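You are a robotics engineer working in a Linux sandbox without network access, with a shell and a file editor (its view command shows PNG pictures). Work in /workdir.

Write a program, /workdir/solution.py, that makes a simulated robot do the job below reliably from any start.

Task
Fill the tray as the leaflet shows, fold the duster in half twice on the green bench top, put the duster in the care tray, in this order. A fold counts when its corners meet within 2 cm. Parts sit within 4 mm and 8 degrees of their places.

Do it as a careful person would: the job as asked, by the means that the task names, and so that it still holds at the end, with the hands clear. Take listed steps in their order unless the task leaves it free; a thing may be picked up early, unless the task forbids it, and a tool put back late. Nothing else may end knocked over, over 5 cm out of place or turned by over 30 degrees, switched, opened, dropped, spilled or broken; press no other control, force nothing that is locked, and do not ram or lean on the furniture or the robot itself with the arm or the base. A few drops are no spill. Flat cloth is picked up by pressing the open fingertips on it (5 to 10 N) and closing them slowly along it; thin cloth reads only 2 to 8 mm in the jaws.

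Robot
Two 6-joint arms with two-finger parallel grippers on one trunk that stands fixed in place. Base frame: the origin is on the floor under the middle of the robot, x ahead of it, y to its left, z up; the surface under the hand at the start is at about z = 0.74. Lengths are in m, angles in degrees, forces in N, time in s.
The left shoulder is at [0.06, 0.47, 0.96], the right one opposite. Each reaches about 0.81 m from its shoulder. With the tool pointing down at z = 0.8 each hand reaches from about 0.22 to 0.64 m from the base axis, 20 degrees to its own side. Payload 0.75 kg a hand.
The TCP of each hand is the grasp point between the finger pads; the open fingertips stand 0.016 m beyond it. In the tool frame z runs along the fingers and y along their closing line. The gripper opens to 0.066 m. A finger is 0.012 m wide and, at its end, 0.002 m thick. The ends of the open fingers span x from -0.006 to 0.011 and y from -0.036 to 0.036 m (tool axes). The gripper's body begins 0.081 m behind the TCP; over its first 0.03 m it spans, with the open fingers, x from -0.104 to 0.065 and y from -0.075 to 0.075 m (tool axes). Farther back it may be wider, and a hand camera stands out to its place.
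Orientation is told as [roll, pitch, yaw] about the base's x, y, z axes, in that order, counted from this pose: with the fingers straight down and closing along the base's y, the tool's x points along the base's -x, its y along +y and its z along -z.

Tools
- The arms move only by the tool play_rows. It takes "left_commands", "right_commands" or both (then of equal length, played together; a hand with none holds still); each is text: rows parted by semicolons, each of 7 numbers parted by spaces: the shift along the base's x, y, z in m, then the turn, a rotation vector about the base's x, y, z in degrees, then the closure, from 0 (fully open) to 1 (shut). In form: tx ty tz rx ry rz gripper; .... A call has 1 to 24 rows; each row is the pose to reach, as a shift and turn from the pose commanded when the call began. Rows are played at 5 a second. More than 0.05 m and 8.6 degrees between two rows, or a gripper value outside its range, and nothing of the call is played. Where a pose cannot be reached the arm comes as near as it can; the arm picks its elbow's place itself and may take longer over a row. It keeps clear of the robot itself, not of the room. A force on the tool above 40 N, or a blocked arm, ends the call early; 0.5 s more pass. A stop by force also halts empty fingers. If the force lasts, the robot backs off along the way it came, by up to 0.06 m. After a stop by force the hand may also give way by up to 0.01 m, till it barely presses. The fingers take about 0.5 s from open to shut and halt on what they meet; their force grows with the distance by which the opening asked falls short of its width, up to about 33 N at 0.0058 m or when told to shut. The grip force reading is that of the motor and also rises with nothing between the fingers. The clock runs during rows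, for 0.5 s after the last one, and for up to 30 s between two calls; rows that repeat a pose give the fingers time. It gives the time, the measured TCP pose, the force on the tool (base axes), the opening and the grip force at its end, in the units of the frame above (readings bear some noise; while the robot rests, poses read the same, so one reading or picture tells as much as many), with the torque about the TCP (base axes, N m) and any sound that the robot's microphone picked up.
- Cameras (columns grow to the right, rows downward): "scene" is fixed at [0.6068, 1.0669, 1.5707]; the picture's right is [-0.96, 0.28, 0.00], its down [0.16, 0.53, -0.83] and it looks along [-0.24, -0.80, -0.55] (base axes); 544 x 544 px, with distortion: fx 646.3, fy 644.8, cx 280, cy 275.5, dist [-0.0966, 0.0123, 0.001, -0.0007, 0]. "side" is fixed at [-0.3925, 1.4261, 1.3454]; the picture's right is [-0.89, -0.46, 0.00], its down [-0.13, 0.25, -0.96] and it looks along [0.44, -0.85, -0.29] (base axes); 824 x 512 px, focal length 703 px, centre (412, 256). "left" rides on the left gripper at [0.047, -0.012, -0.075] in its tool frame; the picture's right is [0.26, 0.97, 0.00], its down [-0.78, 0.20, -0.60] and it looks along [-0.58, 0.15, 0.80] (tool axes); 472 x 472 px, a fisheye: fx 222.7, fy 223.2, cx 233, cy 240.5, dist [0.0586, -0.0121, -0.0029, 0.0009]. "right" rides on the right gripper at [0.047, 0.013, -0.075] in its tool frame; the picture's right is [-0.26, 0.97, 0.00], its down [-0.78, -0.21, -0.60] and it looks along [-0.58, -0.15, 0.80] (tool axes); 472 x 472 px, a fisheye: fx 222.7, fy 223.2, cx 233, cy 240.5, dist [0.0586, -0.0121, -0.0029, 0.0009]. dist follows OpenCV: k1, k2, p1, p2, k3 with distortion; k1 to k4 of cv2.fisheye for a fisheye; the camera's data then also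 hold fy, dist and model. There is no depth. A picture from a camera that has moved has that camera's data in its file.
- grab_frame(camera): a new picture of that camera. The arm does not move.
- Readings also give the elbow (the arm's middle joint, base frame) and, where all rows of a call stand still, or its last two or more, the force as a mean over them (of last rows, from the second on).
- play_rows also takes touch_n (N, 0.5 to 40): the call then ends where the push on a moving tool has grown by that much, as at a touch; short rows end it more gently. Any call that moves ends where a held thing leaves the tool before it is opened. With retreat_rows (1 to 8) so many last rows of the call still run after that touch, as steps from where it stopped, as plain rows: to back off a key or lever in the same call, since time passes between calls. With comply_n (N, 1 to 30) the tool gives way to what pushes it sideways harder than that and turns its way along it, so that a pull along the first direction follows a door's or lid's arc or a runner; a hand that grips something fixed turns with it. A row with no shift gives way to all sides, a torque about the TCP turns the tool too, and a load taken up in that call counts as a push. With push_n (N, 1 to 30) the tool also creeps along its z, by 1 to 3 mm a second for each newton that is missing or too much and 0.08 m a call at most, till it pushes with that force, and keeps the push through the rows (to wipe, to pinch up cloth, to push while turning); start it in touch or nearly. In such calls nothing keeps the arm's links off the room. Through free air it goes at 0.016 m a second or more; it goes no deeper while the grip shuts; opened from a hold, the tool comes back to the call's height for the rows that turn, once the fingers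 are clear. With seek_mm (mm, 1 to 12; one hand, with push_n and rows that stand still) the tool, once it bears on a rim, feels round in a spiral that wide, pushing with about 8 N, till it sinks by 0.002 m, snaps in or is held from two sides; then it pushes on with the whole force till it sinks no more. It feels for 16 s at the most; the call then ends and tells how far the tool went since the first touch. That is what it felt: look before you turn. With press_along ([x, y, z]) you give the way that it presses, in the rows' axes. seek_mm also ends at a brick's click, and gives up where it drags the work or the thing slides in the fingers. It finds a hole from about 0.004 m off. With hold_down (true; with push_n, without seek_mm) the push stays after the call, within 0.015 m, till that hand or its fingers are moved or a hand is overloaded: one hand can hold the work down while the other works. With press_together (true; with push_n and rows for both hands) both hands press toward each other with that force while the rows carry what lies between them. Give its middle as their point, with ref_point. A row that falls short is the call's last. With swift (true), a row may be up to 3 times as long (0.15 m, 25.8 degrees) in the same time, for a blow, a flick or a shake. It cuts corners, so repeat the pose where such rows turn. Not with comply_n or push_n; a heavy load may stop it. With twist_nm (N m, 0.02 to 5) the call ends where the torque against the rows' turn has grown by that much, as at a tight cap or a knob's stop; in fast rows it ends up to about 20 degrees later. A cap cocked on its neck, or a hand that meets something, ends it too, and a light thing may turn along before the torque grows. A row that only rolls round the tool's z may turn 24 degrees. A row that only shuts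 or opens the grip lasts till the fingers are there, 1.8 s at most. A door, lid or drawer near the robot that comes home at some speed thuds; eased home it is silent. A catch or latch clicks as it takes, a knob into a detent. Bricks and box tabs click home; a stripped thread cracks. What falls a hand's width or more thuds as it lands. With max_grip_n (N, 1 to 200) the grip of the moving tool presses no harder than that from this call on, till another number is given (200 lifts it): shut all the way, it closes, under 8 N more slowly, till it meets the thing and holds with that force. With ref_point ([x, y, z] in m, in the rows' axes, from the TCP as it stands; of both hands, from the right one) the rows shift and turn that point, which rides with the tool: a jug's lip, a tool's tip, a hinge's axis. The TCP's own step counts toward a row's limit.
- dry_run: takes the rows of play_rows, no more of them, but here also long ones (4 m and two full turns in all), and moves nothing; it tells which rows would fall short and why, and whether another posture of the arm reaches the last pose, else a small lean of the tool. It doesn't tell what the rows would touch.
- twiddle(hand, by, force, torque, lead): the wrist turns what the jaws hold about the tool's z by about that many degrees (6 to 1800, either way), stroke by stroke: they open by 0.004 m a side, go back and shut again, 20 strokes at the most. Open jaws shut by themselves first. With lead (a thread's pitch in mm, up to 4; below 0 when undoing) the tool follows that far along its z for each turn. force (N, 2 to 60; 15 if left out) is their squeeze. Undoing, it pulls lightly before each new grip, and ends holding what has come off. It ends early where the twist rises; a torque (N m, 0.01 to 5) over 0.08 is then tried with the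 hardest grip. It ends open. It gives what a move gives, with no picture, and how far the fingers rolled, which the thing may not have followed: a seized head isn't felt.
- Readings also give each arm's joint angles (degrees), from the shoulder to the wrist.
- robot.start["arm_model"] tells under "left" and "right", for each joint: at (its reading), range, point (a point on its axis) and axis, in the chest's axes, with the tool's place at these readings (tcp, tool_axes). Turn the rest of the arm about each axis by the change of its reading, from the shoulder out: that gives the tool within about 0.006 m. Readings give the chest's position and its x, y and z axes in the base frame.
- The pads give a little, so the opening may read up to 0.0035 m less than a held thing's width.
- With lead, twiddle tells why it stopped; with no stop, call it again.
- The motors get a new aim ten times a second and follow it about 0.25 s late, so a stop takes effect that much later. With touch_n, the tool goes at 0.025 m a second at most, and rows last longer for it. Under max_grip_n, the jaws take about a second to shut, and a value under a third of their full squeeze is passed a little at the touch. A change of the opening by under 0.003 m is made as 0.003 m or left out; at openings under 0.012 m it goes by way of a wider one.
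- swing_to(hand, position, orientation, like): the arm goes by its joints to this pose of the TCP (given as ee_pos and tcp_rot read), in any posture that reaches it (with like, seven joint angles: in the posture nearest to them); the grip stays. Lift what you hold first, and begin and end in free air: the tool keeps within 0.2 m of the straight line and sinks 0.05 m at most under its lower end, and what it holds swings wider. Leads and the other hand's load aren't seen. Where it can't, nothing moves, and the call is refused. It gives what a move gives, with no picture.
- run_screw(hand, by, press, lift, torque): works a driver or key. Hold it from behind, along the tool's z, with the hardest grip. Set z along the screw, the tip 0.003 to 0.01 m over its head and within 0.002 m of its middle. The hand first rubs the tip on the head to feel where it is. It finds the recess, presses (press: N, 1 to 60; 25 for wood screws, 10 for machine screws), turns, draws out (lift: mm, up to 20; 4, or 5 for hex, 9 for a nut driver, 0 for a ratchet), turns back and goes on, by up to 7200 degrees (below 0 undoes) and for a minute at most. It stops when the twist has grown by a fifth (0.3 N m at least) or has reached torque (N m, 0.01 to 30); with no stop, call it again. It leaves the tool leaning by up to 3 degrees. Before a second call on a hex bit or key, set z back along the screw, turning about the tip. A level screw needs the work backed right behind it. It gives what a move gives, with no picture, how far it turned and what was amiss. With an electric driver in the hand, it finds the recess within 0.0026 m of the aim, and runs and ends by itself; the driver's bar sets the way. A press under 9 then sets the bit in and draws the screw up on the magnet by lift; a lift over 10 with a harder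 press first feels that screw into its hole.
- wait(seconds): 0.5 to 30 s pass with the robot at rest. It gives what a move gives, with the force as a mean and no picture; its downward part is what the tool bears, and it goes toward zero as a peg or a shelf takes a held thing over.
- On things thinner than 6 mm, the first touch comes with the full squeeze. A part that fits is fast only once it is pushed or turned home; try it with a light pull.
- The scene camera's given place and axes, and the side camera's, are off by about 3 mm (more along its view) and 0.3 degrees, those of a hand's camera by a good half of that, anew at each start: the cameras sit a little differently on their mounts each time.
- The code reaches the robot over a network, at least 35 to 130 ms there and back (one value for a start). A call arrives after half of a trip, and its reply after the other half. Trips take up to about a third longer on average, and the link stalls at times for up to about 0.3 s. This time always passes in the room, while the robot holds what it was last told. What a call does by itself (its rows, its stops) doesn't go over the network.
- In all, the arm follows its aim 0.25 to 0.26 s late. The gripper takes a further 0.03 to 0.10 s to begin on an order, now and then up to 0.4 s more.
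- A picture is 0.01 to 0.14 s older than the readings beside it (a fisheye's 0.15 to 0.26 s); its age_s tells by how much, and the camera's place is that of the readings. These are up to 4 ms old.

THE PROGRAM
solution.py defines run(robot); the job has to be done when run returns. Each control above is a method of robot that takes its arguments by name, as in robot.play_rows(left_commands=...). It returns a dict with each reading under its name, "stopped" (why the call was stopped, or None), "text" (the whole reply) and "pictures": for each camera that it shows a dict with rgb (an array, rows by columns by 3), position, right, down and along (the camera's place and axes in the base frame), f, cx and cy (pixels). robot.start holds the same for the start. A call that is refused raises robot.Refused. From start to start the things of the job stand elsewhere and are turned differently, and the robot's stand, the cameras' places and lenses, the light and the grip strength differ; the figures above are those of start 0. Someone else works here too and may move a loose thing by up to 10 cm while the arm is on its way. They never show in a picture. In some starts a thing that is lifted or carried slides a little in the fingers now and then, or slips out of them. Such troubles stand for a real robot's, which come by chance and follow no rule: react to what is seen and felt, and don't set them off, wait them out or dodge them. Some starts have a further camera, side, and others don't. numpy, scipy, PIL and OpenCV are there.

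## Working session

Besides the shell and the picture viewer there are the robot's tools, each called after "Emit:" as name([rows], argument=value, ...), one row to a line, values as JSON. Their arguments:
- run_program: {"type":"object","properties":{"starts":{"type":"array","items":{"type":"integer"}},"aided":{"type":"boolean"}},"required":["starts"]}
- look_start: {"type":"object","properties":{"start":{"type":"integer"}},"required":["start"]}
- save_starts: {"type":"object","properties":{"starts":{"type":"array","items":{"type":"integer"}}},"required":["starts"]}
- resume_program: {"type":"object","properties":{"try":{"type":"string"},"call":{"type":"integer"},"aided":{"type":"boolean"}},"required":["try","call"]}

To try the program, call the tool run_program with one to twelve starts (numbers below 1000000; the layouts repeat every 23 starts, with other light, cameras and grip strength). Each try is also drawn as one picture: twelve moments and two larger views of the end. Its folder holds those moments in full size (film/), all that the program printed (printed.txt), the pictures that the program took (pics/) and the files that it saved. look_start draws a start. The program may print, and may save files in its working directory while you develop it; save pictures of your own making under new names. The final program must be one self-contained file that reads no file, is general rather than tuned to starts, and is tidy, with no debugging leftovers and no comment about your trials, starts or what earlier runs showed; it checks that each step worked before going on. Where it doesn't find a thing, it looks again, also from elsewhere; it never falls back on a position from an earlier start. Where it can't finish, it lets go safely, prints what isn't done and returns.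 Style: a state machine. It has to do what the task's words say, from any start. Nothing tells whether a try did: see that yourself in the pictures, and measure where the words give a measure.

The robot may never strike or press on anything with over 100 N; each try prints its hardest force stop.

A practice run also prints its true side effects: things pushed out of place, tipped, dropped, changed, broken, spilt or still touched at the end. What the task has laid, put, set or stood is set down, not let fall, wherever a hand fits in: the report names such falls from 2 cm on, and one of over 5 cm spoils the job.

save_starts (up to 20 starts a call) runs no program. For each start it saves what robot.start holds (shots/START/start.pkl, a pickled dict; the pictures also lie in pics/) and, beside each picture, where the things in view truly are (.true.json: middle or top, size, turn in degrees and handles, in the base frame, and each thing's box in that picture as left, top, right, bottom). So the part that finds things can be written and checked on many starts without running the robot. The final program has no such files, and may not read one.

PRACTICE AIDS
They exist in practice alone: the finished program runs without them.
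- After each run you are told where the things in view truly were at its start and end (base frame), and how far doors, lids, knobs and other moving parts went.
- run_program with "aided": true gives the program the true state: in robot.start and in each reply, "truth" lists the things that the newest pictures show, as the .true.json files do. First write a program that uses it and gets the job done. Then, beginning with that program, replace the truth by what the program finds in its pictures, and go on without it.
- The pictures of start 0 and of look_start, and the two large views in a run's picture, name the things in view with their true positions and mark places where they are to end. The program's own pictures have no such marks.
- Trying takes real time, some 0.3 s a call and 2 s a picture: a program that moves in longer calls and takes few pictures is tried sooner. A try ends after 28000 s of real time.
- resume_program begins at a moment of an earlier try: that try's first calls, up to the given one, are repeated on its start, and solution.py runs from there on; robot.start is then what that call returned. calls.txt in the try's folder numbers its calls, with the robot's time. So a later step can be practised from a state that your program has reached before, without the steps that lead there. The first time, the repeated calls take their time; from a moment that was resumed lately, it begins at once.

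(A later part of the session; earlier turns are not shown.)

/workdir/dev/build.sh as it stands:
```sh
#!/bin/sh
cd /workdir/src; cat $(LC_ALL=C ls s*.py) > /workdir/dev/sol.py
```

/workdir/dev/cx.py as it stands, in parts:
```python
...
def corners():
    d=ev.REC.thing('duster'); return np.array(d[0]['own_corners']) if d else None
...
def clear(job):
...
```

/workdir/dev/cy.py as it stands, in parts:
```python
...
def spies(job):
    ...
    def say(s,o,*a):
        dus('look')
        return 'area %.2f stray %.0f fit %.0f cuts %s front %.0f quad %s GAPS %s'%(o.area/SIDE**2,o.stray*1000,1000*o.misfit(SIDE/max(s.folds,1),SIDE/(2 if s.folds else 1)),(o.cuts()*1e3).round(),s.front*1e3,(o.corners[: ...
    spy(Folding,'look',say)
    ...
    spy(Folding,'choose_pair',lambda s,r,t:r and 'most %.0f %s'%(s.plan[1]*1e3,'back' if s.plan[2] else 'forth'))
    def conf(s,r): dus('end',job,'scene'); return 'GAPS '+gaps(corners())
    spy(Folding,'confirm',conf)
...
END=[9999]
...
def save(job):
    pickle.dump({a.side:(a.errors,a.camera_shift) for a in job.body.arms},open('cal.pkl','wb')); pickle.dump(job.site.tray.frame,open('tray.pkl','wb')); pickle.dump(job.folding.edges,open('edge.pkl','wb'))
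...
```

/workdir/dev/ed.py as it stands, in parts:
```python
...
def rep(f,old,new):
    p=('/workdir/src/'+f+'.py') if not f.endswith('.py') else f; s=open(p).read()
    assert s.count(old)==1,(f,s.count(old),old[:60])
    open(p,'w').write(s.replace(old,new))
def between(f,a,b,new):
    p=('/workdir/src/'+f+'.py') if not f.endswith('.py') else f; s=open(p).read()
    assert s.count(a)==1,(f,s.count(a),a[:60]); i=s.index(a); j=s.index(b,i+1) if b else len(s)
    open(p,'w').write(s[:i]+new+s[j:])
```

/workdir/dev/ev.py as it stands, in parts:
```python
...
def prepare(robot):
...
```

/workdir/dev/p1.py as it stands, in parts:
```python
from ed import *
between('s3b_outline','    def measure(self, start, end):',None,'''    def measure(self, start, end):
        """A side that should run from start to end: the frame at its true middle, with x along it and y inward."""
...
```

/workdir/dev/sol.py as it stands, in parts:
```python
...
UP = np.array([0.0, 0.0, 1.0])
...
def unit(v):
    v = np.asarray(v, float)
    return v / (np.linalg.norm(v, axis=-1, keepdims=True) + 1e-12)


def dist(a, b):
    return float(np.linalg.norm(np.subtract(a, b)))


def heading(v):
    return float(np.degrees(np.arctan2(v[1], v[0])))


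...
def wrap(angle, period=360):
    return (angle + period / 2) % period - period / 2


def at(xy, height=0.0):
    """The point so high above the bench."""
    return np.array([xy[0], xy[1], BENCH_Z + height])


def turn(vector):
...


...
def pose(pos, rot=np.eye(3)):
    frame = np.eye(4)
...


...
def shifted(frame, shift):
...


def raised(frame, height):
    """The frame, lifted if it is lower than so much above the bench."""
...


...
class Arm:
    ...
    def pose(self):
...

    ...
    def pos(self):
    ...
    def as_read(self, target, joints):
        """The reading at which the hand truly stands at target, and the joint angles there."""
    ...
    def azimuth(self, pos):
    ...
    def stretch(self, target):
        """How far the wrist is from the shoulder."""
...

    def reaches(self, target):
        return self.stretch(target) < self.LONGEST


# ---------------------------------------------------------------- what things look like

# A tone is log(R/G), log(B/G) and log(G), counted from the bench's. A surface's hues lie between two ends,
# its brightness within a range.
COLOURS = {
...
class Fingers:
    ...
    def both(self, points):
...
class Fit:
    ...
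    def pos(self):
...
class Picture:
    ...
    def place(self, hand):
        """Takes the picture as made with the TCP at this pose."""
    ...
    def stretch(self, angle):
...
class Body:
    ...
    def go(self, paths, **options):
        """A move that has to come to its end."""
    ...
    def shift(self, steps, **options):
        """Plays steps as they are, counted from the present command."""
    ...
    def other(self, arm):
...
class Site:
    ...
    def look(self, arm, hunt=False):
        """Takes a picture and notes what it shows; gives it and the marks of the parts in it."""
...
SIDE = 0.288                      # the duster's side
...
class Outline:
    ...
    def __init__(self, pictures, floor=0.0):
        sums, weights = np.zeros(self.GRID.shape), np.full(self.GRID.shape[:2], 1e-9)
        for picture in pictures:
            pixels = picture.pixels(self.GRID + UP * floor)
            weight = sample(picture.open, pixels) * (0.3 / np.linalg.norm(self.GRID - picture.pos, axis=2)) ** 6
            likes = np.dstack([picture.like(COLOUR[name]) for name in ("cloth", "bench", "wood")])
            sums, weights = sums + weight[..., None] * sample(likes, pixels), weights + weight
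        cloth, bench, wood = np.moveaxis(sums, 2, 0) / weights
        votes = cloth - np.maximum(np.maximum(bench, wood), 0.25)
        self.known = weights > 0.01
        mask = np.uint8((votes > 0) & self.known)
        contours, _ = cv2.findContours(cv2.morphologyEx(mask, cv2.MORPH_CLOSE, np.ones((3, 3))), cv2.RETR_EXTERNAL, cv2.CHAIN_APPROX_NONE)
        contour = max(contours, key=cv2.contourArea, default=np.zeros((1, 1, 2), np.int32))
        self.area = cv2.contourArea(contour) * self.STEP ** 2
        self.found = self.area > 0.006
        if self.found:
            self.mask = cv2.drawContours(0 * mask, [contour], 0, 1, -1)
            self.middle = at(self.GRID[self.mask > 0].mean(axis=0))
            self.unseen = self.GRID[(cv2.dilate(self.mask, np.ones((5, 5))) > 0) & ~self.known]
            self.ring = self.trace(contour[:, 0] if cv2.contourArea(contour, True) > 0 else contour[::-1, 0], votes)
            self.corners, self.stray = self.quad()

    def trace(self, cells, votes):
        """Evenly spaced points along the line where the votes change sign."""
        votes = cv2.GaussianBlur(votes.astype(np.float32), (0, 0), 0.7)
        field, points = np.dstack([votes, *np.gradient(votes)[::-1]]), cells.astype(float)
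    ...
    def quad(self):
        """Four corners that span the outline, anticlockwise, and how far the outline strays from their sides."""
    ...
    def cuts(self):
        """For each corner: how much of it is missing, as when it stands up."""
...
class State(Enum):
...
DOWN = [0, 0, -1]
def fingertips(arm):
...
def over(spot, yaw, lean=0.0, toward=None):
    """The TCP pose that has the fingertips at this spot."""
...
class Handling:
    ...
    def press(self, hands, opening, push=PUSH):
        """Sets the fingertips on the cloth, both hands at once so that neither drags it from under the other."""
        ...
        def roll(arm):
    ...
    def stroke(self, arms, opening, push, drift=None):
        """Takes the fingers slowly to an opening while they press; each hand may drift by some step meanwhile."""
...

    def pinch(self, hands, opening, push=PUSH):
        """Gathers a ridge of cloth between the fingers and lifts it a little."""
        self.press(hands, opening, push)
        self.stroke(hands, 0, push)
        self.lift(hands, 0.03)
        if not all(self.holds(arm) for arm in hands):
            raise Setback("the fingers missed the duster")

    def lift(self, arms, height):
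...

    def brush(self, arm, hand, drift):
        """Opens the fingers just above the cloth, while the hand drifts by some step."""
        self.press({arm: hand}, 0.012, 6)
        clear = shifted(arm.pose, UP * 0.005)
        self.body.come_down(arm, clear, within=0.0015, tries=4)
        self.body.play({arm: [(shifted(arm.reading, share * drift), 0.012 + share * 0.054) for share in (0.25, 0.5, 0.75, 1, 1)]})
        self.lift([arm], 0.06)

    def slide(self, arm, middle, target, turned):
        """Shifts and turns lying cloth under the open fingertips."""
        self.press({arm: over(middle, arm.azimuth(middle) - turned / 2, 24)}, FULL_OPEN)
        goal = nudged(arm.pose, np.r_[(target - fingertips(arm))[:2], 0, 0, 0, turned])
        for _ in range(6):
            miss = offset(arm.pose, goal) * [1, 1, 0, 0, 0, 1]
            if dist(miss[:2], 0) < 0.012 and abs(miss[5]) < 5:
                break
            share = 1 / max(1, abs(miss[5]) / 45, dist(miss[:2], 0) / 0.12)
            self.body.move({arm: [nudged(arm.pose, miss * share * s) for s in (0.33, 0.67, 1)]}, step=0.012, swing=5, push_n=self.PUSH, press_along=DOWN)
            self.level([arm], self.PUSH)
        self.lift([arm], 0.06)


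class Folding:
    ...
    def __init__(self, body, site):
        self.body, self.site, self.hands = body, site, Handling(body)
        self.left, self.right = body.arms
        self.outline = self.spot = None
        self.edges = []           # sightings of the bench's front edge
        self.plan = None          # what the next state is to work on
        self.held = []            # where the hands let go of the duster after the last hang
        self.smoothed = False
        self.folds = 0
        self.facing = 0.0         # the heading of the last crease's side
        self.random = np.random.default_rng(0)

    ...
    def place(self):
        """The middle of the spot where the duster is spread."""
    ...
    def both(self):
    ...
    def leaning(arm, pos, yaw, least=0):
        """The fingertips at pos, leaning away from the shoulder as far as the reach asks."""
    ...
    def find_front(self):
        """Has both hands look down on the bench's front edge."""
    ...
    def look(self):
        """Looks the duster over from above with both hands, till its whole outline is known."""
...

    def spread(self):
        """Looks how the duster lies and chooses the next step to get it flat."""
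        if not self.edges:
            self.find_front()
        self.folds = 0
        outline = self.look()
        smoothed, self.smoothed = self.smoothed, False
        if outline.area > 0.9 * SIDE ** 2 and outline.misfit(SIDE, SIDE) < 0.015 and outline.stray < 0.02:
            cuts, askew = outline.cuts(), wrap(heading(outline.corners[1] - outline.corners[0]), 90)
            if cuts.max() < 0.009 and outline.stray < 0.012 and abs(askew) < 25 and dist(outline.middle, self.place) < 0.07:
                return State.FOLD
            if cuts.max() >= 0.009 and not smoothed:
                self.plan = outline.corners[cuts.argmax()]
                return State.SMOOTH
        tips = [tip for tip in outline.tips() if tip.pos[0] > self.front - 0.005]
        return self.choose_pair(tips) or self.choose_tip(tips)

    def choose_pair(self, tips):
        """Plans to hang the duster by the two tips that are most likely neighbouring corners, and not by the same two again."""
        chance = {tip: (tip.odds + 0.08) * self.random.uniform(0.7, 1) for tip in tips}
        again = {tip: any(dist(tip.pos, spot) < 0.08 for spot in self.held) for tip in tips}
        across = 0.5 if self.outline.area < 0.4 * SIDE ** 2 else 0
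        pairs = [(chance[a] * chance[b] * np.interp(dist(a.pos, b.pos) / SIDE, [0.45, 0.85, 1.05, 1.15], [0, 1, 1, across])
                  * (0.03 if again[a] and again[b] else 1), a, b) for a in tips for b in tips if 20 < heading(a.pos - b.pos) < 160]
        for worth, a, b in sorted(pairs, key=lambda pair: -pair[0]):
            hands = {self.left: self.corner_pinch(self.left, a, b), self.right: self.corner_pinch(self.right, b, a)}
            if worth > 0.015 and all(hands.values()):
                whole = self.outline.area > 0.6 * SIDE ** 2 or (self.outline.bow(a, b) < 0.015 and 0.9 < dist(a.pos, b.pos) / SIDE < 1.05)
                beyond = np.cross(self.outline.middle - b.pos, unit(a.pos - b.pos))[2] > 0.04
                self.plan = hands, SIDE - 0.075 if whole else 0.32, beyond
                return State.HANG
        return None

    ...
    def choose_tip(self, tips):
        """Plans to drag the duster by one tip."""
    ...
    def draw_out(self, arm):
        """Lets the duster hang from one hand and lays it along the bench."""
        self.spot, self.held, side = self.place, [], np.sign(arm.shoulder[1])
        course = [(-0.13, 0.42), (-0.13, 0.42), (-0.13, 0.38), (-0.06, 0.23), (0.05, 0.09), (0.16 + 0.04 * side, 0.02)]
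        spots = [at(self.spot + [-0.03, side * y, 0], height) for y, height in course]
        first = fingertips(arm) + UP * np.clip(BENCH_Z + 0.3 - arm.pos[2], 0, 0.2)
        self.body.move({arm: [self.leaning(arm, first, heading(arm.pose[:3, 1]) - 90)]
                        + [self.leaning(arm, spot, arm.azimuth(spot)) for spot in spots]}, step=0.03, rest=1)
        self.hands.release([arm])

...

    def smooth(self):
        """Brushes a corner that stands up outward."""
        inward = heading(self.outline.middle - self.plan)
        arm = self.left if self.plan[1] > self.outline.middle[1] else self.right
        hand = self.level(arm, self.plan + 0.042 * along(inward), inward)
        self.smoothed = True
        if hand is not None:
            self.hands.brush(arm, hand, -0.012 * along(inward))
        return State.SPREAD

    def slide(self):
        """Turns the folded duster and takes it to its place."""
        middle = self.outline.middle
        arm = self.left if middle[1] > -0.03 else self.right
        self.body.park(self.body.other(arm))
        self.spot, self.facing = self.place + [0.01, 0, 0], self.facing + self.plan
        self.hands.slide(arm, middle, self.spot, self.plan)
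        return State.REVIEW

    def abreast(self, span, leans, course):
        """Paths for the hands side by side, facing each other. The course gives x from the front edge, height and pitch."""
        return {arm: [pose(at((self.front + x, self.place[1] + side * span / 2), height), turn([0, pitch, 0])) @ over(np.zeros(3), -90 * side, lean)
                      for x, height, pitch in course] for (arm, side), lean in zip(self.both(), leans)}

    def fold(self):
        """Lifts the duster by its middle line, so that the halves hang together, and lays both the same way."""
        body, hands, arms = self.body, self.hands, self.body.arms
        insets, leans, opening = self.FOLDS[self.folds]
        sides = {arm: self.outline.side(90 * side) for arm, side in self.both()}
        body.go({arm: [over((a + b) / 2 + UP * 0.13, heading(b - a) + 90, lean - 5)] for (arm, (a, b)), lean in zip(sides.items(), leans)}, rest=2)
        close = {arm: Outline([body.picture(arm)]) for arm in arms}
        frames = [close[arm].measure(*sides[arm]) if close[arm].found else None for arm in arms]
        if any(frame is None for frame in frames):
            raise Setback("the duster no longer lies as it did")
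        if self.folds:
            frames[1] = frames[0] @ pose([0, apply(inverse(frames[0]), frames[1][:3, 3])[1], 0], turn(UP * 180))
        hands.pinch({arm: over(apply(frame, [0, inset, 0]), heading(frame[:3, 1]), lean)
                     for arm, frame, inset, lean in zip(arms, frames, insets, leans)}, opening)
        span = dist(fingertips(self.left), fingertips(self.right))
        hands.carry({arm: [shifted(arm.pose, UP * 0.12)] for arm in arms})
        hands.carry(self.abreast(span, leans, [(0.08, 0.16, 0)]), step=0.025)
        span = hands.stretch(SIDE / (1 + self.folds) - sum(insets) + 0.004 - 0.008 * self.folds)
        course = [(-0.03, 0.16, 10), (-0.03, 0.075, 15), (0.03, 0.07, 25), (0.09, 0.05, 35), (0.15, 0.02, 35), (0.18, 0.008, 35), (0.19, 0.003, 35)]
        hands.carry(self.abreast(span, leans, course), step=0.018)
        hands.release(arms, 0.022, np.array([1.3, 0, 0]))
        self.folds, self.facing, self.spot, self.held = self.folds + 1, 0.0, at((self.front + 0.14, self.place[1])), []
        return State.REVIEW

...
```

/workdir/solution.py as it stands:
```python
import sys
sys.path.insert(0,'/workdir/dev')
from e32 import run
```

```bash
cd /workdir/dev; cat ed.py; cat > /tmp/p.py <<'E'
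from ed import *
rep('s1_core','''    def reaches(self, target):
        return self.stretch(target) < self.LONGEST
''','''    def reaches(self, target):
        return self.stretch(target) < self.LONGEST

    def bends_to(self, target):
        """Whether the joints get to a pose near the present one, with some of their range to spare."""
        joints = self.as_read(target, self.joints)[1]
        return bool((np.abs(joints - self.range.mean(axis=1)) < np.ptp(self.range, axis=1) / 2 - 2).all())
''')
rep('s3b_outline','''            self.corners, self.stray = self.quad()
''','''            self.corners, self.stray = self.quad()
            self.points = np.array([at(self.ring[(self.ring @ (c - self.middle)[:2]).argmax()]) for c in self.corners])
            self.sides = np.linalg.norm(self.points - np.roll(self.points, -1, axis=0), axis=1)
            self.diagonals = np.linalg.norm(self.points[:2] - self.points[2:], axis=1)
''')
rep('s4b_handling','''    def pinch(self, hands, opening, push=PUSH):
        """Gathers a ridge of cloth between the fingers and lifts it a little."""
        self.press(hands, opening, push)
        self.stroke(hands, 0, push)
''','''    def pinch(self, hands, opening, push=PUSH, neat=False):
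        """Gathers a ridge of cloth between the fingers and lifts it a little. A neat ridge is a single, thin one."""
        self.press(hands, opening, push)
        self.stroke(hands, 0, push)
        for _ in range(2 * neat):
            if all(arm.width < 0.004 for arm in hands):
                break
            self.stroke(hands, opening, push)
            self.stroke(hands, 0, push)
''')
between('s4b_handling','    def brush(','    def slide(','''    def draw_apart(self, hands, length):
        """Sets the shut fingertips of both hands on the cloth and draws it longer between them."""
        body, (one, other) = self.body, hands
        body.go({arm: [raised(arm.pose, 0.1), (shifted(hand, UP * 0.06), 0.004), shifted(hand, UP * 0.015)] for arm, hand in hands.items()}, rest=1)
        body.shift({arm: [(hand[:3, 3] - arm.pos) * share for share in (0.5, 1)] for arm, hand in hands.items()})
        body.shift({arm: [np.zeros(3)] * 5 for arm in hands}, push_n=8, press_along=DOWN)
        across = fingertips(one) - fingertips(other)
        for _ in range(4):
            slack = length + dist(across, 0) - dist(fingertips(one), fingertips(other))
            if slack < 0.002:
                break
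            steps = np.outer([0.3, 0.6, 1, 1], unit(across) * slack / 2)
            body.shift({one: steps, other: -steps}, push_n=8, press_along=DOWN)
        self.lift(hands, 0.06)

''')
between('s5_cloth','    def spread(self):','    def choose_pair(','''    def spread(self):
        """Looks how the duster lies and chooses the next step to get it flat."""
        if not self.edges:
            self.find_front()
        self.folds = 0
        outline = self.look()
        askew = wrap(heading(outline.corners[1] - outline.corners[0]), 90)
        if outline.area > 0.9 * SIDE ** 2 and outline.stray < 0.02 and abs(askew) < 25 and dist(outline.middle, self.place) < 0.07:
            if outline.sides.min() > 0.272 and outline.stray < 0.012 and np.ptp(outline.diagonals) < 0.006 and outline.diagonals.min() > 0.402:
                return State.FOLD
            if outline.sides.min() > 0.262 and self.smoothed < 3:
                return State.SMOOTH
        self.smoothed, self.hangs = 0, self.hangs + 1
        tips = [tip for tip in outline.tips() if tip.pos[0] > self.front - 0.005]
        return (self.hangs < 7 and self.choose_pair(tips)) or self.choose_tip(tips)

''')
rep('s5_cloth','self.smoothed = False\n        self.folds','self.smoothed = self.hangs = 0\n        self.folds')
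rep('s5_cloth','self.spot, self.held, side = self.place, [], np.sign(arm.shoulder[1])','self.spot, self.held, self.hangs, side = self.place, [], 0, np.sign(arm.shoulder[1])')
between('s5_cloth','    def smooth(self):','    def slide(self):','''    def smooth(self):
        """Draws the shorter diagonal out, since only a true square folds with its corners together."""
        outline, self.smoothed = self.outline, self.smoothed + 1
        ends = sorted(outline.points[outline.diagonals.argmin()::2], key=lambda point: -point[1])
        spots = [end + 0.035 * unit(outline.middle - end) for end in ends]
        length = min(0.413, outline.diagonals.max() + 0.004 * (np.ptp(outline.diagonals) < 0.006)) - outline.diagonals.min()
        self.hands.draw_apart({arm: self.leaning(arm, spot, arm.azimuth(spot), 10) for arm, spot in zip(self.body.arms, spots)}, min(length, 0.025))
        return State.SPREAD

''')
between('s5_cloth','    def abreast(','    def fold(self):','''    def abreast(self, span, leans, course):
        """Paths for the hands side by side, facing each other. The course gives x from the front edge, height and most pitch."""
        def hand(arm, side, lean, x, height, most):
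            spot = at((self.front + x, self.place[1] + side * span / 2), height)
            poses = [pose(spot, turn([0, pitch, 0])) @ over(np.zeros(3), -90 * side, lean) for pitch in range(most, -1, -5)]
            return next((frame for frame in poses if arm.bends_to(frame)), poses[-1])

        return {arm: [hand(arm, side, lean, *point) for point in course] for (arm, side), lean in zip(self.both(), leans)}

''')
rep('s5_cloth','for arm, frame, inset, lean in zip(arms, frames, insets, leans)}, opening)','for arm, frame, inset, lean in zip(arms, frames, insets, leans)}, opening, neat=True)')
rep('s5_cloth','(0.09, 0.05, 35), (0.15, 0.02, 35), (0.18, 0.008, 35), (0.19, 0.003, 35)]','(0.09, 0.05, 35), (0.145, 0.02, 35), (0.17, 0.008, 35), (0.18, 0.003, 35)]')
rep('s5_cloth','self.folds, self.facing, self.spot, self.held = self.folds + 1, 0.0, at((self.front + 0.14, self.place[1])), []','self.folds, self.facing, self.spot = self.folds + 1, 0.0, at((self.front + 0.13, self.place[1]))\n        self.held, self.hangs, self.smoothed = [], 0, 0')
E
python3 /tmp/p.py 2>&1 || (cp /tmp/p.py p.py; python3 p.py); ./build.sh; cat use.sh
```

```text
"""rep(file, old, new): exact, unique replacement in src"""
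def rep(f,old,new):
    p=('/workdir/src/'+f+'.py') if not f.endswith('.py') else f; s=open(p).read()
    assert s.count(old)==1,(f,s.count(old),old[:60])
    open(p,'w').write(s.replace(old,new))
def between(f,a,b,new):
    p=('/workdir/src/'+f+'.py') if not f.endswith('.py') else f; s=open(p).read()
    assert s.count(a)==1,(f,s.count(a),a[:60]); i=s.index(a); j=s.index(b,i+1) if b else len(s)
    open(p,'w').write(s[:i]+new+s[j:])
Traceback (most recent call last):
  File "/tmp/p.py", line 1, in <module>
    from ed import *
ModuleNotFoundError: No module named 'ed'
#!/bin/sh
printf "import sys\nsys.path.insert(0,'/workdir/dev')\nfrom $1 import run\n" > /workdir/solution.py
```

```bash
cd /workdir/dev; python3 - <<'E'
from ed import *
rep('cy.py',"return 'area %.2f stray %.0f fit %.0f cuts %s front","return 'area %.2f stray %.0f fit %.0f sides %s diag %s front")
rep('cy.py',"(o.cuts()*1e3).round(),","(o.sides*1e3).round(),(o.diagonals*1e3).round(),")
rep('cy.py',"    def conf(s,r)","    spy(Handling,'stroke',lambda s,r,arms,opening,*a:opening==0 and ' '.join('%.1f'%(x.width*1e3) for x in arms))\n    spy(Handling,'draw_apart',lambda s,r,h,l:'%.0f'%(l*1e3))\n    def conf(s,r)")
E
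cat > e33.py <<'E'
from cy import *
def run(robot):
    job=prepare(robot); spies(job); job.handlers[State.SURVEY](); clear(job); f=job.folding; b=job.body; f.find_front(); save(job); log('front',f.edges); END[0]=620
    state=State.SPREAD
    while ev.REC.clock<END[0]:
        state=go(job,state,60,[State.STOW])
        if state is State.STOW: state=State.PEEL
E
./use.sh e33; python3 -c "import e33"
```

```text
(no output)
```

Emit:
run_program(starts=[1,2,4,5,6,7,12,16,18,20,21,22], aided=true)

```text
start 1: the program ran to its end; ended at 636 s after 340 calls; force stops 0; side effects: care oil on the floor; care block on the floor; care stick1 on the floor; care stick2 on the floor; picture: runs/079_start1/film.png
truly, at the start (base frame, m): wax tin middle [0.414, 0.282, 0.755], turned -114.0 degrees; oil bottle middle [0.363, 0.443, 0.782], turned -55.0 degrees; cork sanding block middle [0.503, 0.485, 0.757], turned -30.0 degrees; filler stick middle [0.333, 0.108, 0.766], turned -157.0 degrees; filler stick middle [0.389, 0.151, 0.766], turned -7.0 degrees; duster middle [0.577, 0.214, 0.761], its own corners [[0.538, 0.324, 0.742], [0.554, 0.225, 0.741], [0.692, 0.144, 0.742], [0.52, 0.237, 0.756]], 20% lying open; green bench top top [0.658, 0.0, 0.74], turned -90.0 degrees; care tray top [0.441, -0.325, 0.744], turned -90.0 degrees
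truly, at the end (base frame, m): wax tin middle [0.411, 0.285, 0.755], turned -108.0 degrees; oil bottle middle [0.299, 0.556, 0.017], turned 0.0 degrees; cork sanding block middle [0.457, 0.28, 0.017], turned 45.0 degrees; filler stick middle [0.349, 0.746, 0.01], turned 142.0 degrees; filler stick middle [0.427, 0.553, 0.008], turned -137.0 degrees; duster middle [0.428, 0.017, 0.752], its own corners [[0.456, -0.009, 0.741], [0.419, -0.084, 0.741], [0.442, -0.033, 0.741], [0.43, 0.136, 0.741]], 44% lying open; green bench top top [0.658, 0.0, 0.74], turned -90.0 degrees; care tray top [0.441, -0.325, 0.744], turned -90.0 degrees; care tray middle [0.478, -0.325, 0.755], turned -90.0 degrees; leaflet middle [0.822, -0.202, 0.873], turned -71.0 degrees
truly, parts that move: sample box lid flap turns from 90 (shut) to 0 (open) degrees: 0 at the start, 0 to 0 on the way, 0 at the end

start 2: the program ran to its end; ended at 631 s after 367 calls; force stops 0; side effects: none; picture: runs/079_start2/film.png
truly, at the start (base frame, m): wax tin middle [0.373, 0.182, 0.755], turned -125.0 degrees; oil bottle middle [0.438, 0.375, 0.782], turned 150.0 degrees; cork sanding block middle [0.313, 0.087, 0.757], turned -139.0 degrees; filler stick middle [0.493, 0.36, 0.766], turned 43.0 degrees; filler stick middle [0.366, 0.28, 0.766], turned -172.0 degrees; duster middle [0.561, 0.245, 0.756], its own corners [[0.537, 0.364, 0.743], [0.53, 0.267, 0.744], [0.646, 0.152, 0.741], [0.54, 0.263, 0.787]], 20% lying open; green bench top top [0.608, -0.05, 0.74], turned -90.0 degrees; care tray top [0.391, -0.375, 0.744], turned -90.0 degrees
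truly, at the end (base frame, m): wax tin middle [0.422, 0.124, 0.755], turned -128.0 degrees; oil bottle middle [0.296, 0.746, 0.782], turned 164.0 degrees; cork sanding block middle [0.459, 0.739, 0.757], turned -81.0 degrees; filler stick middle [0.35, 0.747, 0.766], turned 57.0 degrees; filler stick middle [0.398, 0.749, 0.766], turned -140.0 degrees; duster middle [0.378, 0.012, 0.755], its own corners [[0.379, 0.062, 0.741], [0.327, -0.108, 0.757], [0.308, -0.053, 0.743], [0.424, 0.097, 0.741]], 34% lying open; green bench top top [0.608, -0.05, 0.74], turned -90.0 degrees; care tray top [0.391, -0.375, 0.744], turned -90.0 degrees; care tray middle [0.428, -0.375, 0.755], turned -90.0 degrees; leaflet middle [0.795, -0.157, 0.873], turned -103.0 degrees
truly, parts that move: sample box lid flap turns from 90 (shut) to 0 (open) degrees: 0 at the start, 0 to 0 on the way, 0 at the end; sample box right lid wing turns from 90 (shut) to 0 (open) degrees: 0 at the start, 0 to 0 on the way, 0 at the end; sample box lid turns from 90 (shut) to 0 (open) degrees: 0 at the start, 0 to 0 on the way, 0 at the end; sample box left lid wing turns from 90 (shut) to 0 (open) degrees: 0 at the start, 0 to 0 on the way, 0 at the end

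start 4: the program ran to its end; ended at 622 s after 329 calls; force stops 0; side effects: none; picture: runs/079_start4/film.png
truly, at the start (base frame, m): wax tin middle [0.386, 0.322, 0.755], turned -41.0 degrees; oil bottle middle [0.387, 0.011, 0.782], turned 104.0 degrees; cork sanding block middle [0.316, 0.17, 0.757], turned -63.0 degrees; filler stick middle [0.449, 0.451, 0.766], turned 147.0 degrees; filler stick middle [0.272, 0.304, 0.766], turned 88.0 degrees; duster middle [0.539, 0.231, 0.758], its own corners [[0.529, 0.348, 0.741], [0.541, 0.251, 0.74], [0.626, 0.129, 0.741], [0.491, 0.247, 0.762]], 20% lying open; green bench top top [0.608, -0.05, 0.74], turned -90.0 degrees; care tray top [0.391, -0.375, 0.744], turned -90.0 degrees
truly, at the end (base frame, m): wax tin middle [0.493, 0.75, 0.755], turned -18.0 degrees; cork sanding block middle [0.442, 0.751, 0.757], turned -13.0 degrees; filler stick middle [0.985, 0.287, 0.748], turned -18.0 degrees; filler stick middle [0.4, 0.751, 0.766], turned 123.0 degrees; duster middle [0.367, 0.064, 0.75], its own corners [[0.308, 0.1, 0.741], [0.37, 0.182, 0.763], [0.336, -0.02, 0.741], [0.433, -0.07, 0.758]], 38% lying open; green bench top top [0.608, -0.05, 0.74], turned -90.0 degrees; care tray top [0.391, -0.375, 0.744], turned -90.0 degrees; care tray middle [0.428, -0.375, 0.755], turned -90.0 degrees

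start 5: the program ran to its end; ended at 625 s after 336 calls; force stops 0; side effects: none; picture: runs/079_start5/film.png
truly, at the start (base frame, m): wax tin middle [0.328, 0.086, 0.755], turned -137.0 degrees; oil bottle middle [0.344, 0.163, 0.782], turned -65.0 degrees; cork sanding block middle [0.467, 0.436, 0.757], turned -168.0 degrees; filler stick middle [0.378, 0.436, 0.766], turned -162.0 degrees; filler stick middle [0.29, 0.248, 0.766], turned 22.0 degrees; duster middle [0.551, 0.197, 0.758], its own corners [[0.481, 0.305, 0.747], [0.525, 0.213, 0.741], [0.676, 0.129, 0.741], [0.496, 0.192, 0.764]], 21% lying open; green bench top top [0.608, -0.05, 0.74], turned -90.0 degrees; care tray top [0.391, -0.375, 0.744], turned -90.0 degrees
truly, at the end (base frame, m): wax tin middle [0.492, 0.744, 0.768], turned -82.0 degrees; oil bottle middle [0.298, 0.745, 0.782], turned -18.0 degrees; cork sanding block middle [0.444, 0.743, 0.757], turned -165.0 degrees; filler stick middle [0.349, 0.747, 0.766], turned -157.0 degrees; filler stick middle [0.396, 0.745, 0.766], turned 65.0 degrees; duster middle [0.365, 0.001, 0.742], its own corners [[0.442, -0.149, 0.743], [0.218, -0.125, 0.746], [0.243, 0.153, 0.741], [0.463, 0.131, 0.741]], 85% lying open; green bench top top [0.608, -0.05, 0.74], turned -90.0 degrees; care tray top [0.391, -0.375, 0.744], turned -90.0 degrees; care tray middle [0.428, -0.375, 0.755], turned -90.0 degrees

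start 6: the program ran to its end; ended at 635 s after 344 calls; force stops 0; side effects: none; picture: runs/079_start6/film.png
truly, at the start (base frame, m): wax tin middle [0.418, 0.379, 0.755], turned -168.0 degrees; oil bottle middle [0.374, 0.233, 0.782], turned -178.0 degrees; cork sanding block middle [0.435, 0.025, 0.757], turned -112.0 degrees; filler stick middle [0.338, 0.16, 0.766], turned 67.0 degrees; filler stick middle [0.353, 0.394, 0.766], turned 33.0 degrees; duster middle [0.563, 0.243, 0.76], its own corners [[0.524, 0.363, 0.741], [0.524, 0.259, 0.746], [0.654, 0.138, 0.741], [0.562, 0.267, 0.788]], 19% lying open; green bench top top [0.608, -0.05, 0.74], turned -90.0 degrees; care tray top [0.391, -0.375, 0.744], turned -90.0 degrees; care tray middle [0.428, -0.375, 0.755], turned -90.0 degrees; leaflet middle [0.76, -0.155, 0.873], turned -90.0 degrees
truly, at the end (base frame, m): wax tin middle [0.496, 0.752, 0.755], turned -154.0 degrees; oil bottle middle [0.294, 0.744, 0.782], turned -140.0 degrees; cork sanding block middle [0.434, 0.765, 0.757], turned -101.0 degrees; filler stick middle [0.348, 0.748, 0.766], turned 116.0 degrees; filler stick middle [0.391, 0.749, 0.766], turned 48.0 degrees; duster middle [0.497, 0.036, 0.75], its own corners [[0.55, -0.133, 0.741], [0.487, 0.085, 0.741], [0.443, 0.079, 0.762], [0.42, 0.073, 0.757]], 25% lying open; green bench top top [0.608, -0.05, 0.74], turned -90.0 degrees; care tray top [0.391, -0.375, 0.744], turned -90.0 degrees; leaflet middle [0.76, -0.155, 0.873], turned -90.0 degrees; care tray middle [0.428, -0.375, 0.755], turned -90.0 degrees

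start 7: the program ran to its end; ended at 653 s after 348 calls; force stops 0; side effects: care wax on the floor; care oil on the floor; care block on the floor; care stick1 on the floor; care stick2 on the floor; picture: runs/079_start7/film.png
truly, at the start (base frame, m): wax tin middle [0.321, 0.379, 0.755], turned -40.0 degrees; oil bottle middle [0.317, 0.475, 0.782], turned -38.0 degrees; cork sanding block middle [0.346, 0.302, 0.757], turned 180.0 degrees; filler stick middle [0.378, 0.506, 0.766], turned -61.0 degrees; filler stick middle [0.585, 0.406, 0.766], turned 0.0 degrees; duster middle [0.524, 0.259, 0.76], its own corners [[0.491, 0.359, 0.741], [0.506, 0.265, 0.741], [0.615, 0.162, 0.741], [0.488, 0.264, 0.786]], 20% lying open; green bench top top [0.608, 0.05, 0.74], turned -90.0 degrees; care tray top [0.391, -0.275, 0.744], turned -90.0 degrees; care tray middle [0.428, -0.275, 0.755], turned -90.0 degrees
truly, at the end (base frame, m): wax tin middle [0.49, 0.741, 0.015], turned -20.0 degrees; oil bottle middle [0.251, 0.785, 0.017], turned 62.0 degrees; cork sanding block middle [0.437, 0.739, 0.017], turned -149.0 degrees; filler stick middle [0.333, 0.778, 0.008], turned 20.0 degrees; filler stick middle [0.41, 0.794, 0.008], turned -14.0 degrees; duster middle [0.491, 0.075, 0.746], its own corners [[0.54, -0.085, 0.741], [0.5, 0.186, 0.742], [0.352, 0.19, 0.747], [0.468, 0.068, 0.741]], 48% lying open; green bench top top [0.608, 0.05, 0.74], turned -90.0 degrees; care tray top [0.391, -0.275, 0.744], turned -90.0 degrees; care tray middle [0.428, -0.275, 0.755], turned -90.0 degrees; leaflet middle [0.764, -0.118, 0.873], turned -89.0 degrees

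start 12: the program ran to its end; ended at 662 s after 342 calls; force stops 0; side effects: none; picture: runs/079_start12/film.png
truly, at the start (base frame, m): wax tin middle [0.403, 0.401, 0.755], turned 11.0 degrees; oil bottle middle [0.42, 0.073, 0.782], turned 129.0 degrees; cork sanding block middle [0.39, 0.154, 0.757], turned -96.0 degrees; filler stick middle [0.329, -0.009, 0.766], turned -48.0 degrees; filler stick middle [0.29, 0.257, 0.766], turned -122.0 degrees; duster middle [0.545, 0.223, 0.759], its own corners [[0.529, 0.342, 0.741], [0.517, 0.245, 0.741], [0.643, 0.135, 0.741], [0.479, 0.232, 0.769]], 22% lying open; green bench top top [0.608, -0.05, 0.74], turned -90.0 degrees; care tray top [0.391, -0.375, 0.744], turned -90.0 degrees; care tray middle [0.428, -0.375, 0.755], turned -90.0 degrees; leaflet middle [0.751, -0.102, 0.873], turned -93.0 degrees
truly, at the end (base frame, m): wax tin middle [0.505, 0.736, 0.755], turned 22.0 degrees; oil bottle middle [0.31, 0.739, 0.782], turned 177.0 degrees; cork sanding block middle [0.454, 0.736, 0.757], turned -52.0 degrees; filler stick middle [0.366, 0.736, 0.766], turned 12.0 degrees; filler stick middle [0.408, 0.733, 0.766], turned -79.0 degrees; duster middle [0.409, -0.019, 0.742], its own corners [[0.551, -0.17, 0.744], [0.551, 0.123, 0.742], [0.272, 0.135, 0.742], [0.259, -0.154, 0.741]], 95% lying open; green bench top top [0.608, -0.05, 0.74], turned -90.0 degrees; care tray top [0.391, -0.375, 0.744], turned -90.0 degrees; leaflet middle [0.751, -0.102, 0.873], turned -93.0 degrees; care tray middle [0.428, -0.375, 0.755], turned -90.0 degrees

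start 16: the program ran to its end; ended at 641 s after 317 calls; force stops 0; side effects: care wax on the floor; care oil on the floor; care block on the floor; care stick1 on the floor; care stick2 on the floor; picture: runs/079_start16/film.png
truly, at the start (base frame, m): wax tin middle [0.475, 0.373, 0.755], turned 98.0 degrees; oil bottle middle [0.3, 0.422, 0.782], turned 46.0 degrees; cork sanding block middle [0.464, 0.051, 0.757], turned 84.0 degrees; filler stick middle [0.329, 0.297, 0.766], turned -160.0 degrees; filler stick middle [0.374, 0.332, 0.766], turned -61.0 degrees; duster middle [0.634, 0.284, 0.757], its own corners [[0.609, 0.411, 0.741], [0.626, 0.295, 0.741], [0.717, 0.174, 0.741], [0.576, 0.278, 0.741]], 22% lying open; green bench top top [0.658, 0.0, 0.74], turned -90.0 degrees; care tray top [0.441, -0.325, 0.744], turned -90.0 degrees; care tray middle [0.478, -0.325, 0.755], turned -90.0 degrees
truly, at the end (base frame, m): wax tin middle [0.431, 0.803, 0.027], turned 174.0 degrees; oil bottle middle [0.299, 0.614, 0.017], turned 0.0 degrees; cork sanding block middle [0.509, -0.295, 0.022], turned -118.0 degrees; filler stick middle [0.346, 0.743, 0.01], turned 169.0 degrees; filler stick middle [0.459, 0.739, 0.008], turned 131.0 degrees; duster middle [0.44, 0.072, 0.748], its own corners [[0.362, -0.021, 0.741], [0.406, 0.182, 0.752], [0.408, 0.224, 0.755], [0.404, -0.005, 0.741]], 38% lying open; green bench top top [0.658, 0.0, 0.74], turned -90.0 degrees; care tray top [0.441, -0.325, 0.744], turned -90.0 degrees; care tray middle [0.478, -0.325, 0.755], turned -90.0 degrees

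start 18: the program ran to its end; ended at 639 s after 341 calls; force stops 0; side effects: care wax on the floor; care oil on the floor; care block on the floor; care stick1 on the floor; care stick2 on the floor; picture: runs/079_start18/film.png
truly, at the start (base frame, m): wax tin middle [0.368, 0.408, 0.755], turned -96.0 degrees; oil bottle middle [0.346, 0.13, 0.782], turned -23.0 degrees; cork sanding block middle [0.338, 0.247, 0.757], turned 40.0 degrees; filler stick middle [0.299, 0.314, 0.766], turned 37.0 degrees; filler stick middle [0.279, 0.468, 0.766], turned 74.0 degrees; duster middle [0.536, 0.296, 0.758], its own corners [[0.494, 0.418, 0.744], [0.522, 0.317, 0.741], [0.634, 0.192, 0.741], [0.489, 0.293, 0.784]], 20% lying open; green bench top top [0.608, 0.05, 0.74], turned -90.0 degrees; care tray top [0.391, -0.275, 0.744], turned -90.0 degrees; care tray middle [0.428, -0.275, 0.755], turned -90.0 degrees
truly, at the end (base frame, m): wax tin middle [0.502, 0.754, 0.015], turned -83.0 degrees; oil bottle middle [0.258, 0.78, 0.017], turned 50.0 degrees; cork sanding block middle [0.935, 0.701, 0.022], turned 164.0 degrees; filler stick middle [0.365, 0.716, 0.008], turned 33.0 degrees; filler stick middle [0.348, 0.699, 0.008], turned 45.0 degrees; duster middle [0.501, 0.069, 0.744], its own corners [[0.37, 0.1, 0.744], [0.528, -0.138, 0.744], [0.418, 0.084, 0.744], [0.562, 0.248, 0.751]], 48% lying open; green bench top top [0.608, 0.05, 0.74], turned -90.0 degrees; care tray top [0.391, -0.275, 0.744], turned -90.0 degrees; care tray middle [0.428, -0.275, 0.755], turned -90.0 degrees; leaflet middle [0.747, -0.167, 0.873], turned -104.0 degrees

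start 20: the program ran to its end; ended at 681 s after 360 calls; force stops 0; side effects: care wax on the floor; care oil on the floor; care block on the floor; care stick1 on the floor; care stick2 on the floor; picture: runs/079_start20/film.png
truly, at the start (base frame, m): wax tin middle [0.431, 0.476, 0.755], turned 38.0 degrees; oil bottle middle [0.43, 0.224, 0.782], turned 34.0 degrees; cork sanding block middle [0.569, 0.419, 0.757], turned -74.0 degrees; filler stick middle [0.41, 0.37, 0.766], turned -9.0 degrees; filler stick middle [0.309, 0.377, 0.766], turned -102.0 degrees; duster middle [0.589, 0.255, 0.759], its own corners [[0.56, 0.367, 0.741], [0.597, 0.27, 0.741], [0.678, 0.169, 0.741], [0.547, 0.278, 0.778]], 20% lying open; green bench top top [0.658, 0.0, 0.74], turned -90.0 degrees; care tray top [0.441, -0.325, 0.744], turned -90.0 degrees; care tray middle [0.478, -0.325, 0.755], turned -90.0 degrees
truly, at the end (base frame, m): wax tin middle [0.492, 0.278, 0.015], turned 37.0 degrees; oil bottle middle [0.303, 0.631, 0.017], turned 0.0 degrees; cork sanding block middle [0.433, 0.76, 0.017], turned 45.0 degrees; filler stick middle [0.344, 0.74, 0.008], turned -11.0 degrees; filler stick middle [0.399, 0.824, 0.014], turned 0.0 degrees; duster middle [0.426, -0.002, 0.744], its own corners [[0.56, -0.137, 0.761], [0.521, 0.125, 0.749], [0.29, 0.144, 0.741], [0.283, -0.133, 0.742]], 87% lying open; green bench top top [0.658, 0.0, 0.74], turned -90.0 degrees; care tray top [0.441, -0.325, 0.744], turned -90.0 degrees; care tray middle [0.478, -0.325, 0.755], turned -90.0 degrees
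truly, parts that move: sample box lid flap turns from 90 (shut) to 0 (open) degrees: 0 at the start, 0 to 0 on the way, 0 at the end

start 21: the program ran to its end; ended at 625 s after 343 calls; force stops 1, the hardest at 40 N; side effects: none; picture: runs/079_start21/film.png
truly, at the start (base frame, m): wax tin middle [0.377, 0.329, 0.755], turned -18.0 degrees; oil bottle middle [0.306, 0.229, 0.782], turned 8.0 degrees; cork sanding block middle [0.41, 0.026, 0.757], turned 159.0 degrees; filler stick middle [0.411, 0.247, 0.766], turned 157.0 degrees; filler stick middle [0.379, 0.405, 0.766], turned 109.0 degrees; duster middle [0.576, 0.243, 0.757], its own corners [[0.524, 0.346, 0.741], [0.565, 0.245, 0.743], [0.688, 0.166, 0.741], [0.503, 0.217, 0.741]], 26% lying open; green bench top top [0.608, -0.05, 0.74], turned -90.0 degrees; care tray top [0.391, -0.375, 0.744], turned -90.0 degrees
truly, at the end (base frame, m): wax tin middle [0.494, 0.739, 0.769], turned 14.0 degrees; oil bottle middle [0.3, 0.74, 0.782], turned 52.0 degrees; cork sanding block middle [0.448, 0.742, 0.757], turned -147.0 degrees; filler stick middle [0.351, 0.739, 0.766], turned -170.0 degrees; filler stick middle [0.4, 0.744, 0.766], turned 121.0 degrees; duster middle [0.363, 0.143, 0.753], its own corners [[0.338, 0.098, 0.741], [0.371, 0.079, 0.745], [0.363, 0.086, 0.744], [0.362, 0.088, 0.746]], 15% lying open; green bench top top [0.608, -0.05, 0.74], turned -90.0 degrees; care tray top [0.391, -0.375, 0.744], turned -90.0 degrees; care tray middle [0.428, -0.375, 0.755], turned -90.0 degrees

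start 22: the program ran to its end; ended at 790 s after 652 calls; force stops 0; side effects: care block on the floor; picture: runs/079_start22/film.png
truly, at the start (base frame, m): wax tin middle [0.436, 0.316, 0.755], turned 19.0 degrees; oil bottle middle [0.287, 0.064, 0.782], turned 8.0 degrees; cork sanding block middle [0.291, 0.247, 0.757], turned 170.0 degrees; filler stick middle [0.425, 0.478, 0.766], turned 30.0 degrees; filler stick middle [0.41, 0.041, 0.766], turned 141.0 degrees; duster middle [0.524, 0.214, 0.761], its own corners [[0.518, 0.328, 0.742], [0.524, 0.227, 0.74], [0.595, 0.097, 0.741], [0.488, 0.251, 0.766]], 20% lying open; green bench top top [0.608, -0.05, 0.74], turned -90.0 degrees; care tray top [0.391, -0.375, 0.744], turned -90.0 degrees; care tray middle [0.428, -0.375, 0.755], turned -90.0 degrees
truly, at the end (base frame, m): wax tin middle [0.496, 0.739, 0.755], turned 44.0 degrees; oil bottle middle [0.308, 0.741, 0.782], turned 69.0 degrees; cork sanding block middle [-2.525, 0.046, 0.022], turned 16.0 degrees; filler stick middle [0.41, 0.447, 0.748], turned -27.0 degrees; filler stick middle [0.506, 0.035, 0.749], turned 154.0 degrees; duster middle [0.4, 0.0, 0.746], its own corners [[0.489, 0.109, 0.741], [0.254, 0.022, 0.741], [0.247, 0.023, 0.741], [0.477, 0.114, 0.742]], 44% lying open; green bench top top [0.608, -0.05, 0.74], turned -90.0 degrees; care tray top [0.391, -0.375, 0.744], turned -90.0 degrees; care tray middle [0.428, -0.375, 0.755], turned -90.0 degrees; leaflet middle [0.771, -0.127, 0.873], turned -94.0 degrees
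truly, parts that move: sample box lid flap turns from 90 (shut) to 0 (open) degrees: 0 at the start, 0 to 0 on the way, 0 at the end; sample box right lid wing turns from 90 (shut) to 0 (open) degrees: 0 at the start, 0 to 0 on the way, 0 at the end; sample box lid turns from 90 (shut) to 0 (open) degrees: 0 at the start, 0 to 0 on the way, 0 at the end; sample box left lid wing turns from 90 (shut) to 0 (open) degrees: 0 at the start, 0 to 0 on the way, 0 at the end
```

```bash
cd /workdir/dev; python3 fs.py 079; python3 t38.py 079; grep -h SETBACK ../runs/079_*/log.txt | cut -c1-120
```

```text
079s1:256 F1 2.3/2.1 s7 f10 shear +2 sides L293 R294 N290 F288 z2 | far-near L(+3 -4) R(-1 -3)
079s1:301    F2 2.3/2.3 s8 f20 in: inner-outer N(-3 +0) F(+3 -3) | out N(-19 -6) F(-13 -22) outer far-near(-5 +0) WORST 29
079s6:218 F1 2.0/2.0 s4 f9 shear -2 sides L292 R293 N287 F288 z0 | far-near L(-2 -5) R(+1 -3)
079s6:262    F2 2.5/2.5 s5 f18 in: inner-outer N(-3 -2) F(+5 +2) | out N(-14 -5) F(+1 -1) outer far-near(-3 -2) WORST 15
079s7:201 F1 1.9/1.9 s5 f7 shear +2 sides L294 R294 N289 F287 z0 | far-near L(+2 +0) R(+2 +2)
079s7:245    F2 2.5/3.4 s8 f9 in: inner-outer N(+1 -1) F(-0 -2) | out N(+1 -3) F(-1 -3) outer far-near(-1 +1) WORST 5
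079s12:194 F1 1.9/2.4 s6 f12 shear +2 sides L290 R290 N293 F292 z7 | far-near L(-8 -1) R(+1 -3)
079s12:237    F2 2.7/2.4 s10 f6 in: inner-outer N(-2 -1) F(+2 +8) | out N(-3 +0) F(-2 +12) outer far-near(+3 -15) WORST 18
079s16:249 F1 2.2/2.2 s9 f24 shear +1 sides L274 R294 N288 F288 z2 | far-near L(-29 -12) R(+2 -12)
079s16:301    F2 2.4/2.4 s13 f19 in: inner-outer N(-12 -3) F(+15 +27) | out N(-16 +3) F(-2 +28) outer far-near(-3 -16) WORST 28
079s18:296    F2 2.5/2.9 s9 f21 in: inner-outer N(-2 -2) F(+4 +1) | out N(+1 +1) F(+18 +9) outer far-near(-23 -11) WORST 29
079s21:183 F1 1.8/1.8 s7 f15 shear +1 sides L294 R293 N293 F290 z1 | far-near L(-21 -8) R(+1 -7)
079s22:213 F1 16.8/2.5 s7 f17 shear +2 sides L289 R294 N295 F290 z6 | far-near L(+18 +5) R(+1 +7)
079_start1 . DRAG . B . F . F . B . F l+11(-1,-10,-6,-7) SMOOTH l-2(-1,-6,0,-4) FOLD . . FOLD . . DRAG
079_start2 . DRAG . F . B l+24(-38,-18,-19,-19) F l+17(-28,-7,0,-7) SMOOTH l-2(-24,-6,-1,-6) SMOOTH l-1(-23,-8,-1,-5) SMOOTH l+7(-23,-5,1,-5) B l+6(-30,-2,-8,-14) SMOOTH l-3(-24,0,-1,-10) SMOOTH l+5(-28,4,0,-10) SMOOTH l-2(-25,2,0,-6) F l+2(-23,3,-2,-12) SMOOTH l-6(-26,2,1,-4) SMOOTH l+6(-27,4,3,-6) SMOOTH l-2(-25,3,0,0) F l+3(-25,4,3,-6) SMOOTH l-3(-23,4,3,-5) SMOOTH l+7(-25,5,3,-5) SMOOTH l-2(-23,4,3,-4) DRAG
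079_start4 . DRAG . F . B . DRAG . F . B . F . B . F . B . DRAG
079_start5 . DRAG . F . DRAG . DRAG . F . B l-10(-41,-37,-13,-55) F . B . F . B . DRAG
079_start6 . DRAG . F . B . F l+18(-5,-9,-2,-15) SMOOTH l+7(-2,-7,1,-6) SMOOTH l+2(-2,-6,-1,-7) FOLD . . FOLD . . F . F
079_start7 . DRAG . F . B l+55(-18,-8,-43,-39) F l+16(-2,-10,-6,-16) SMOOTH l-2(0,-7,0,-5) FOLD . . FOLD . . B . F . F
079_start12 . DRAG . F . B l-9(-16,-20,-2,-42) F l+2(-2,-3,-1,-4) FOLD . . FOLD . . F . B l+5(-16,-51,-11,-12) F
079_start16 . DRAG . F . B . F . B l-9(-9,-14,-50,-17) F l+1(-6,0,-6,-20) FOLD . . FOLD .
079_start18 . DRAG . B . F . B l+13(-31,-13,-6,-52) F l+10(-14,3,-6,-3) SMOOTH l+0(-7,3,-4,-2) FOLD . . FOLD . . F
079_start20 . DRAG . F . B . F . B . F . B . DRAG . F . F . B
079_start21 . DRAG . F . B l+19(-3,-18,-9,-10) SMOOTH l+5(-2,-3,-5,-1) SMOOTH l+1(-1,0,-4,-1) FOLD . . FOLD . . F . F . DRAG . DRAG
079_start22 . DRAG . F . B . F l+21(-8,-8,-7,-12) SMOOTH l+2(-4,0,1,-5) FOLD . . FOLD . FOLD . FOLD . FOLD . FOLD . FOLD . FOLD . FOLD . FOLD . FOLD . FOLD . FOLD . FOLD . FOLD . FOLD . FOLD . FOLD . FOLD . FOLD . FOLD . FOLD . FOLD . FOLD . FOLD . FOLD . FOLD . FOLD . FOLD . FOLD . FOLD . FOLD . FOLD . FOLD . FOLD . FOLD . FOLD . FOLD . FOLD . FOLD . FOLD . FOLD . FOLD . FOLD . FOLD . FOLD . FOLD . FOLD . FOLD . FOLD . FOLD . FOLD . FOLD . FOLD
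93 172 SETBACK right hand out of reach, approached as far as the arm can: row 2 (row 2: the arm would meet the other arm
96 176 SETBACK stopped in row 4 (left hand): the arm was blocked (hand on the other arm); the commanded pose is now the 
247 453 SETBACK right hand out of reach, approached as far as the arm can: row 1 (row 1: joint 2 at its end (1 is at the
266 470 SETBACK the fingers missed the duster
227 425 SETBACK stopped in row 4 (left hand): the force on the tool passed its limit at 40 N (the readings are from afte
241 452 SETBACK the fingers missed the duster
267 498 SETBACK the fingers missed the duster
294 545 SETBACK the fingers missed the duster
341 622 SETBACK the fingers missed the duster
234 434 SETBACK the duster no longer lies as it did
242 441 SETBACK the duster no longer lies as it did
250 448 SETBACK the duster no longer lies as it did
258 454 SETBACK the duster no longer lies as it did
266 461 SETBACK the duster no longer lies as it did
274 468 SETBACK the duster no longer lies as it did
282 475 SETBACK the duster no longer lies as it did
290 482 SETBACK the duster no longer lies as it did
298 488 SETBACK the duster no longer lies as it did
306 495 SETBACK the duster no longer lies as it did
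314 502 SETBACK the duster no longer lies as it did
322 509 SETBACK the duster no longer lies as it did
330 516 SETBACK the duster no longer lies as it did
338 522 SETBACK the duster no longer lies as it did
346 529 SETBACK the duster no longer lies as it did
354 536 SETBACK the duster no longer lies as it did
362 543 SETBACK the duster no longer lies as it did
370 550 SETBACK the duster no longer lies as it did
378 556 SETBACK the duster no longer lies as it did
386 563 SETBACK the duster no longer lies as it did
394 570 SETBACK the duster no longer lies as it did
402 577 SETBACK the duster no longer lies as it did
410 584 SETBACK the duster no longer lies as it did
418 590 SETBACK the duster no longer lies as it did
426 597 SETBACK the duster no longer lies as it did
434 604 SETBACK the duster no longer lies as it did
442 611 SETBACK the duster no longer lies as it did
450 618 SETBACK the duster no longer lies as it did
458 624 SETBACK the duster no longer lies as it did
466 631 SETBACK the duster no longer lies as it did
474 638 SETBACK the duster no longer lies as it did
482 645 SETBACK the duster no longer lies as it did
490 652 SETBACK the duster no longer lies as it did
498 658 SETBACK the duster no longer lies as it did
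506 665 SETBACK the duster no longer lies as it did
514 672 SETBACK the duster no longer lies as it did
522 679 SETBACK the duster no longer lies as it did
530 685 SETBACK the duster no longer lies as it did
538 692 SETBACK the duster no longer lies as it did
546 699 SETBACK the duster no longer lies as it did
554 706 SETBACK the duster no longer lies as it did
562 713 SETBACK the duster no longer lies as it did
570 719 SETBACK the duster no longer lies as it did
578 726 SETBACK the duster no longer lies as it did
586 733 SETBACK the duster no longer lies as it did
594 740 SETBACK the duster no longer lies as it did
602 746 SETBACK the duster no longer lies as it did
610 753 SETBACK the duster no longer lies as it did
618 760 SETBACK the duster no longer lies as it did
626 767 SETBACK the duster no longer lies as it did
634 774 SETBACK the duster no longer lies as it did
642 780 SETBACK the duster no longer lies as it did
650 787 SETBACK the duster no longer lies as it did
125 226 SETBACK the fingers missed the duster
334 622 SETBACK the fingers missed the duster
```

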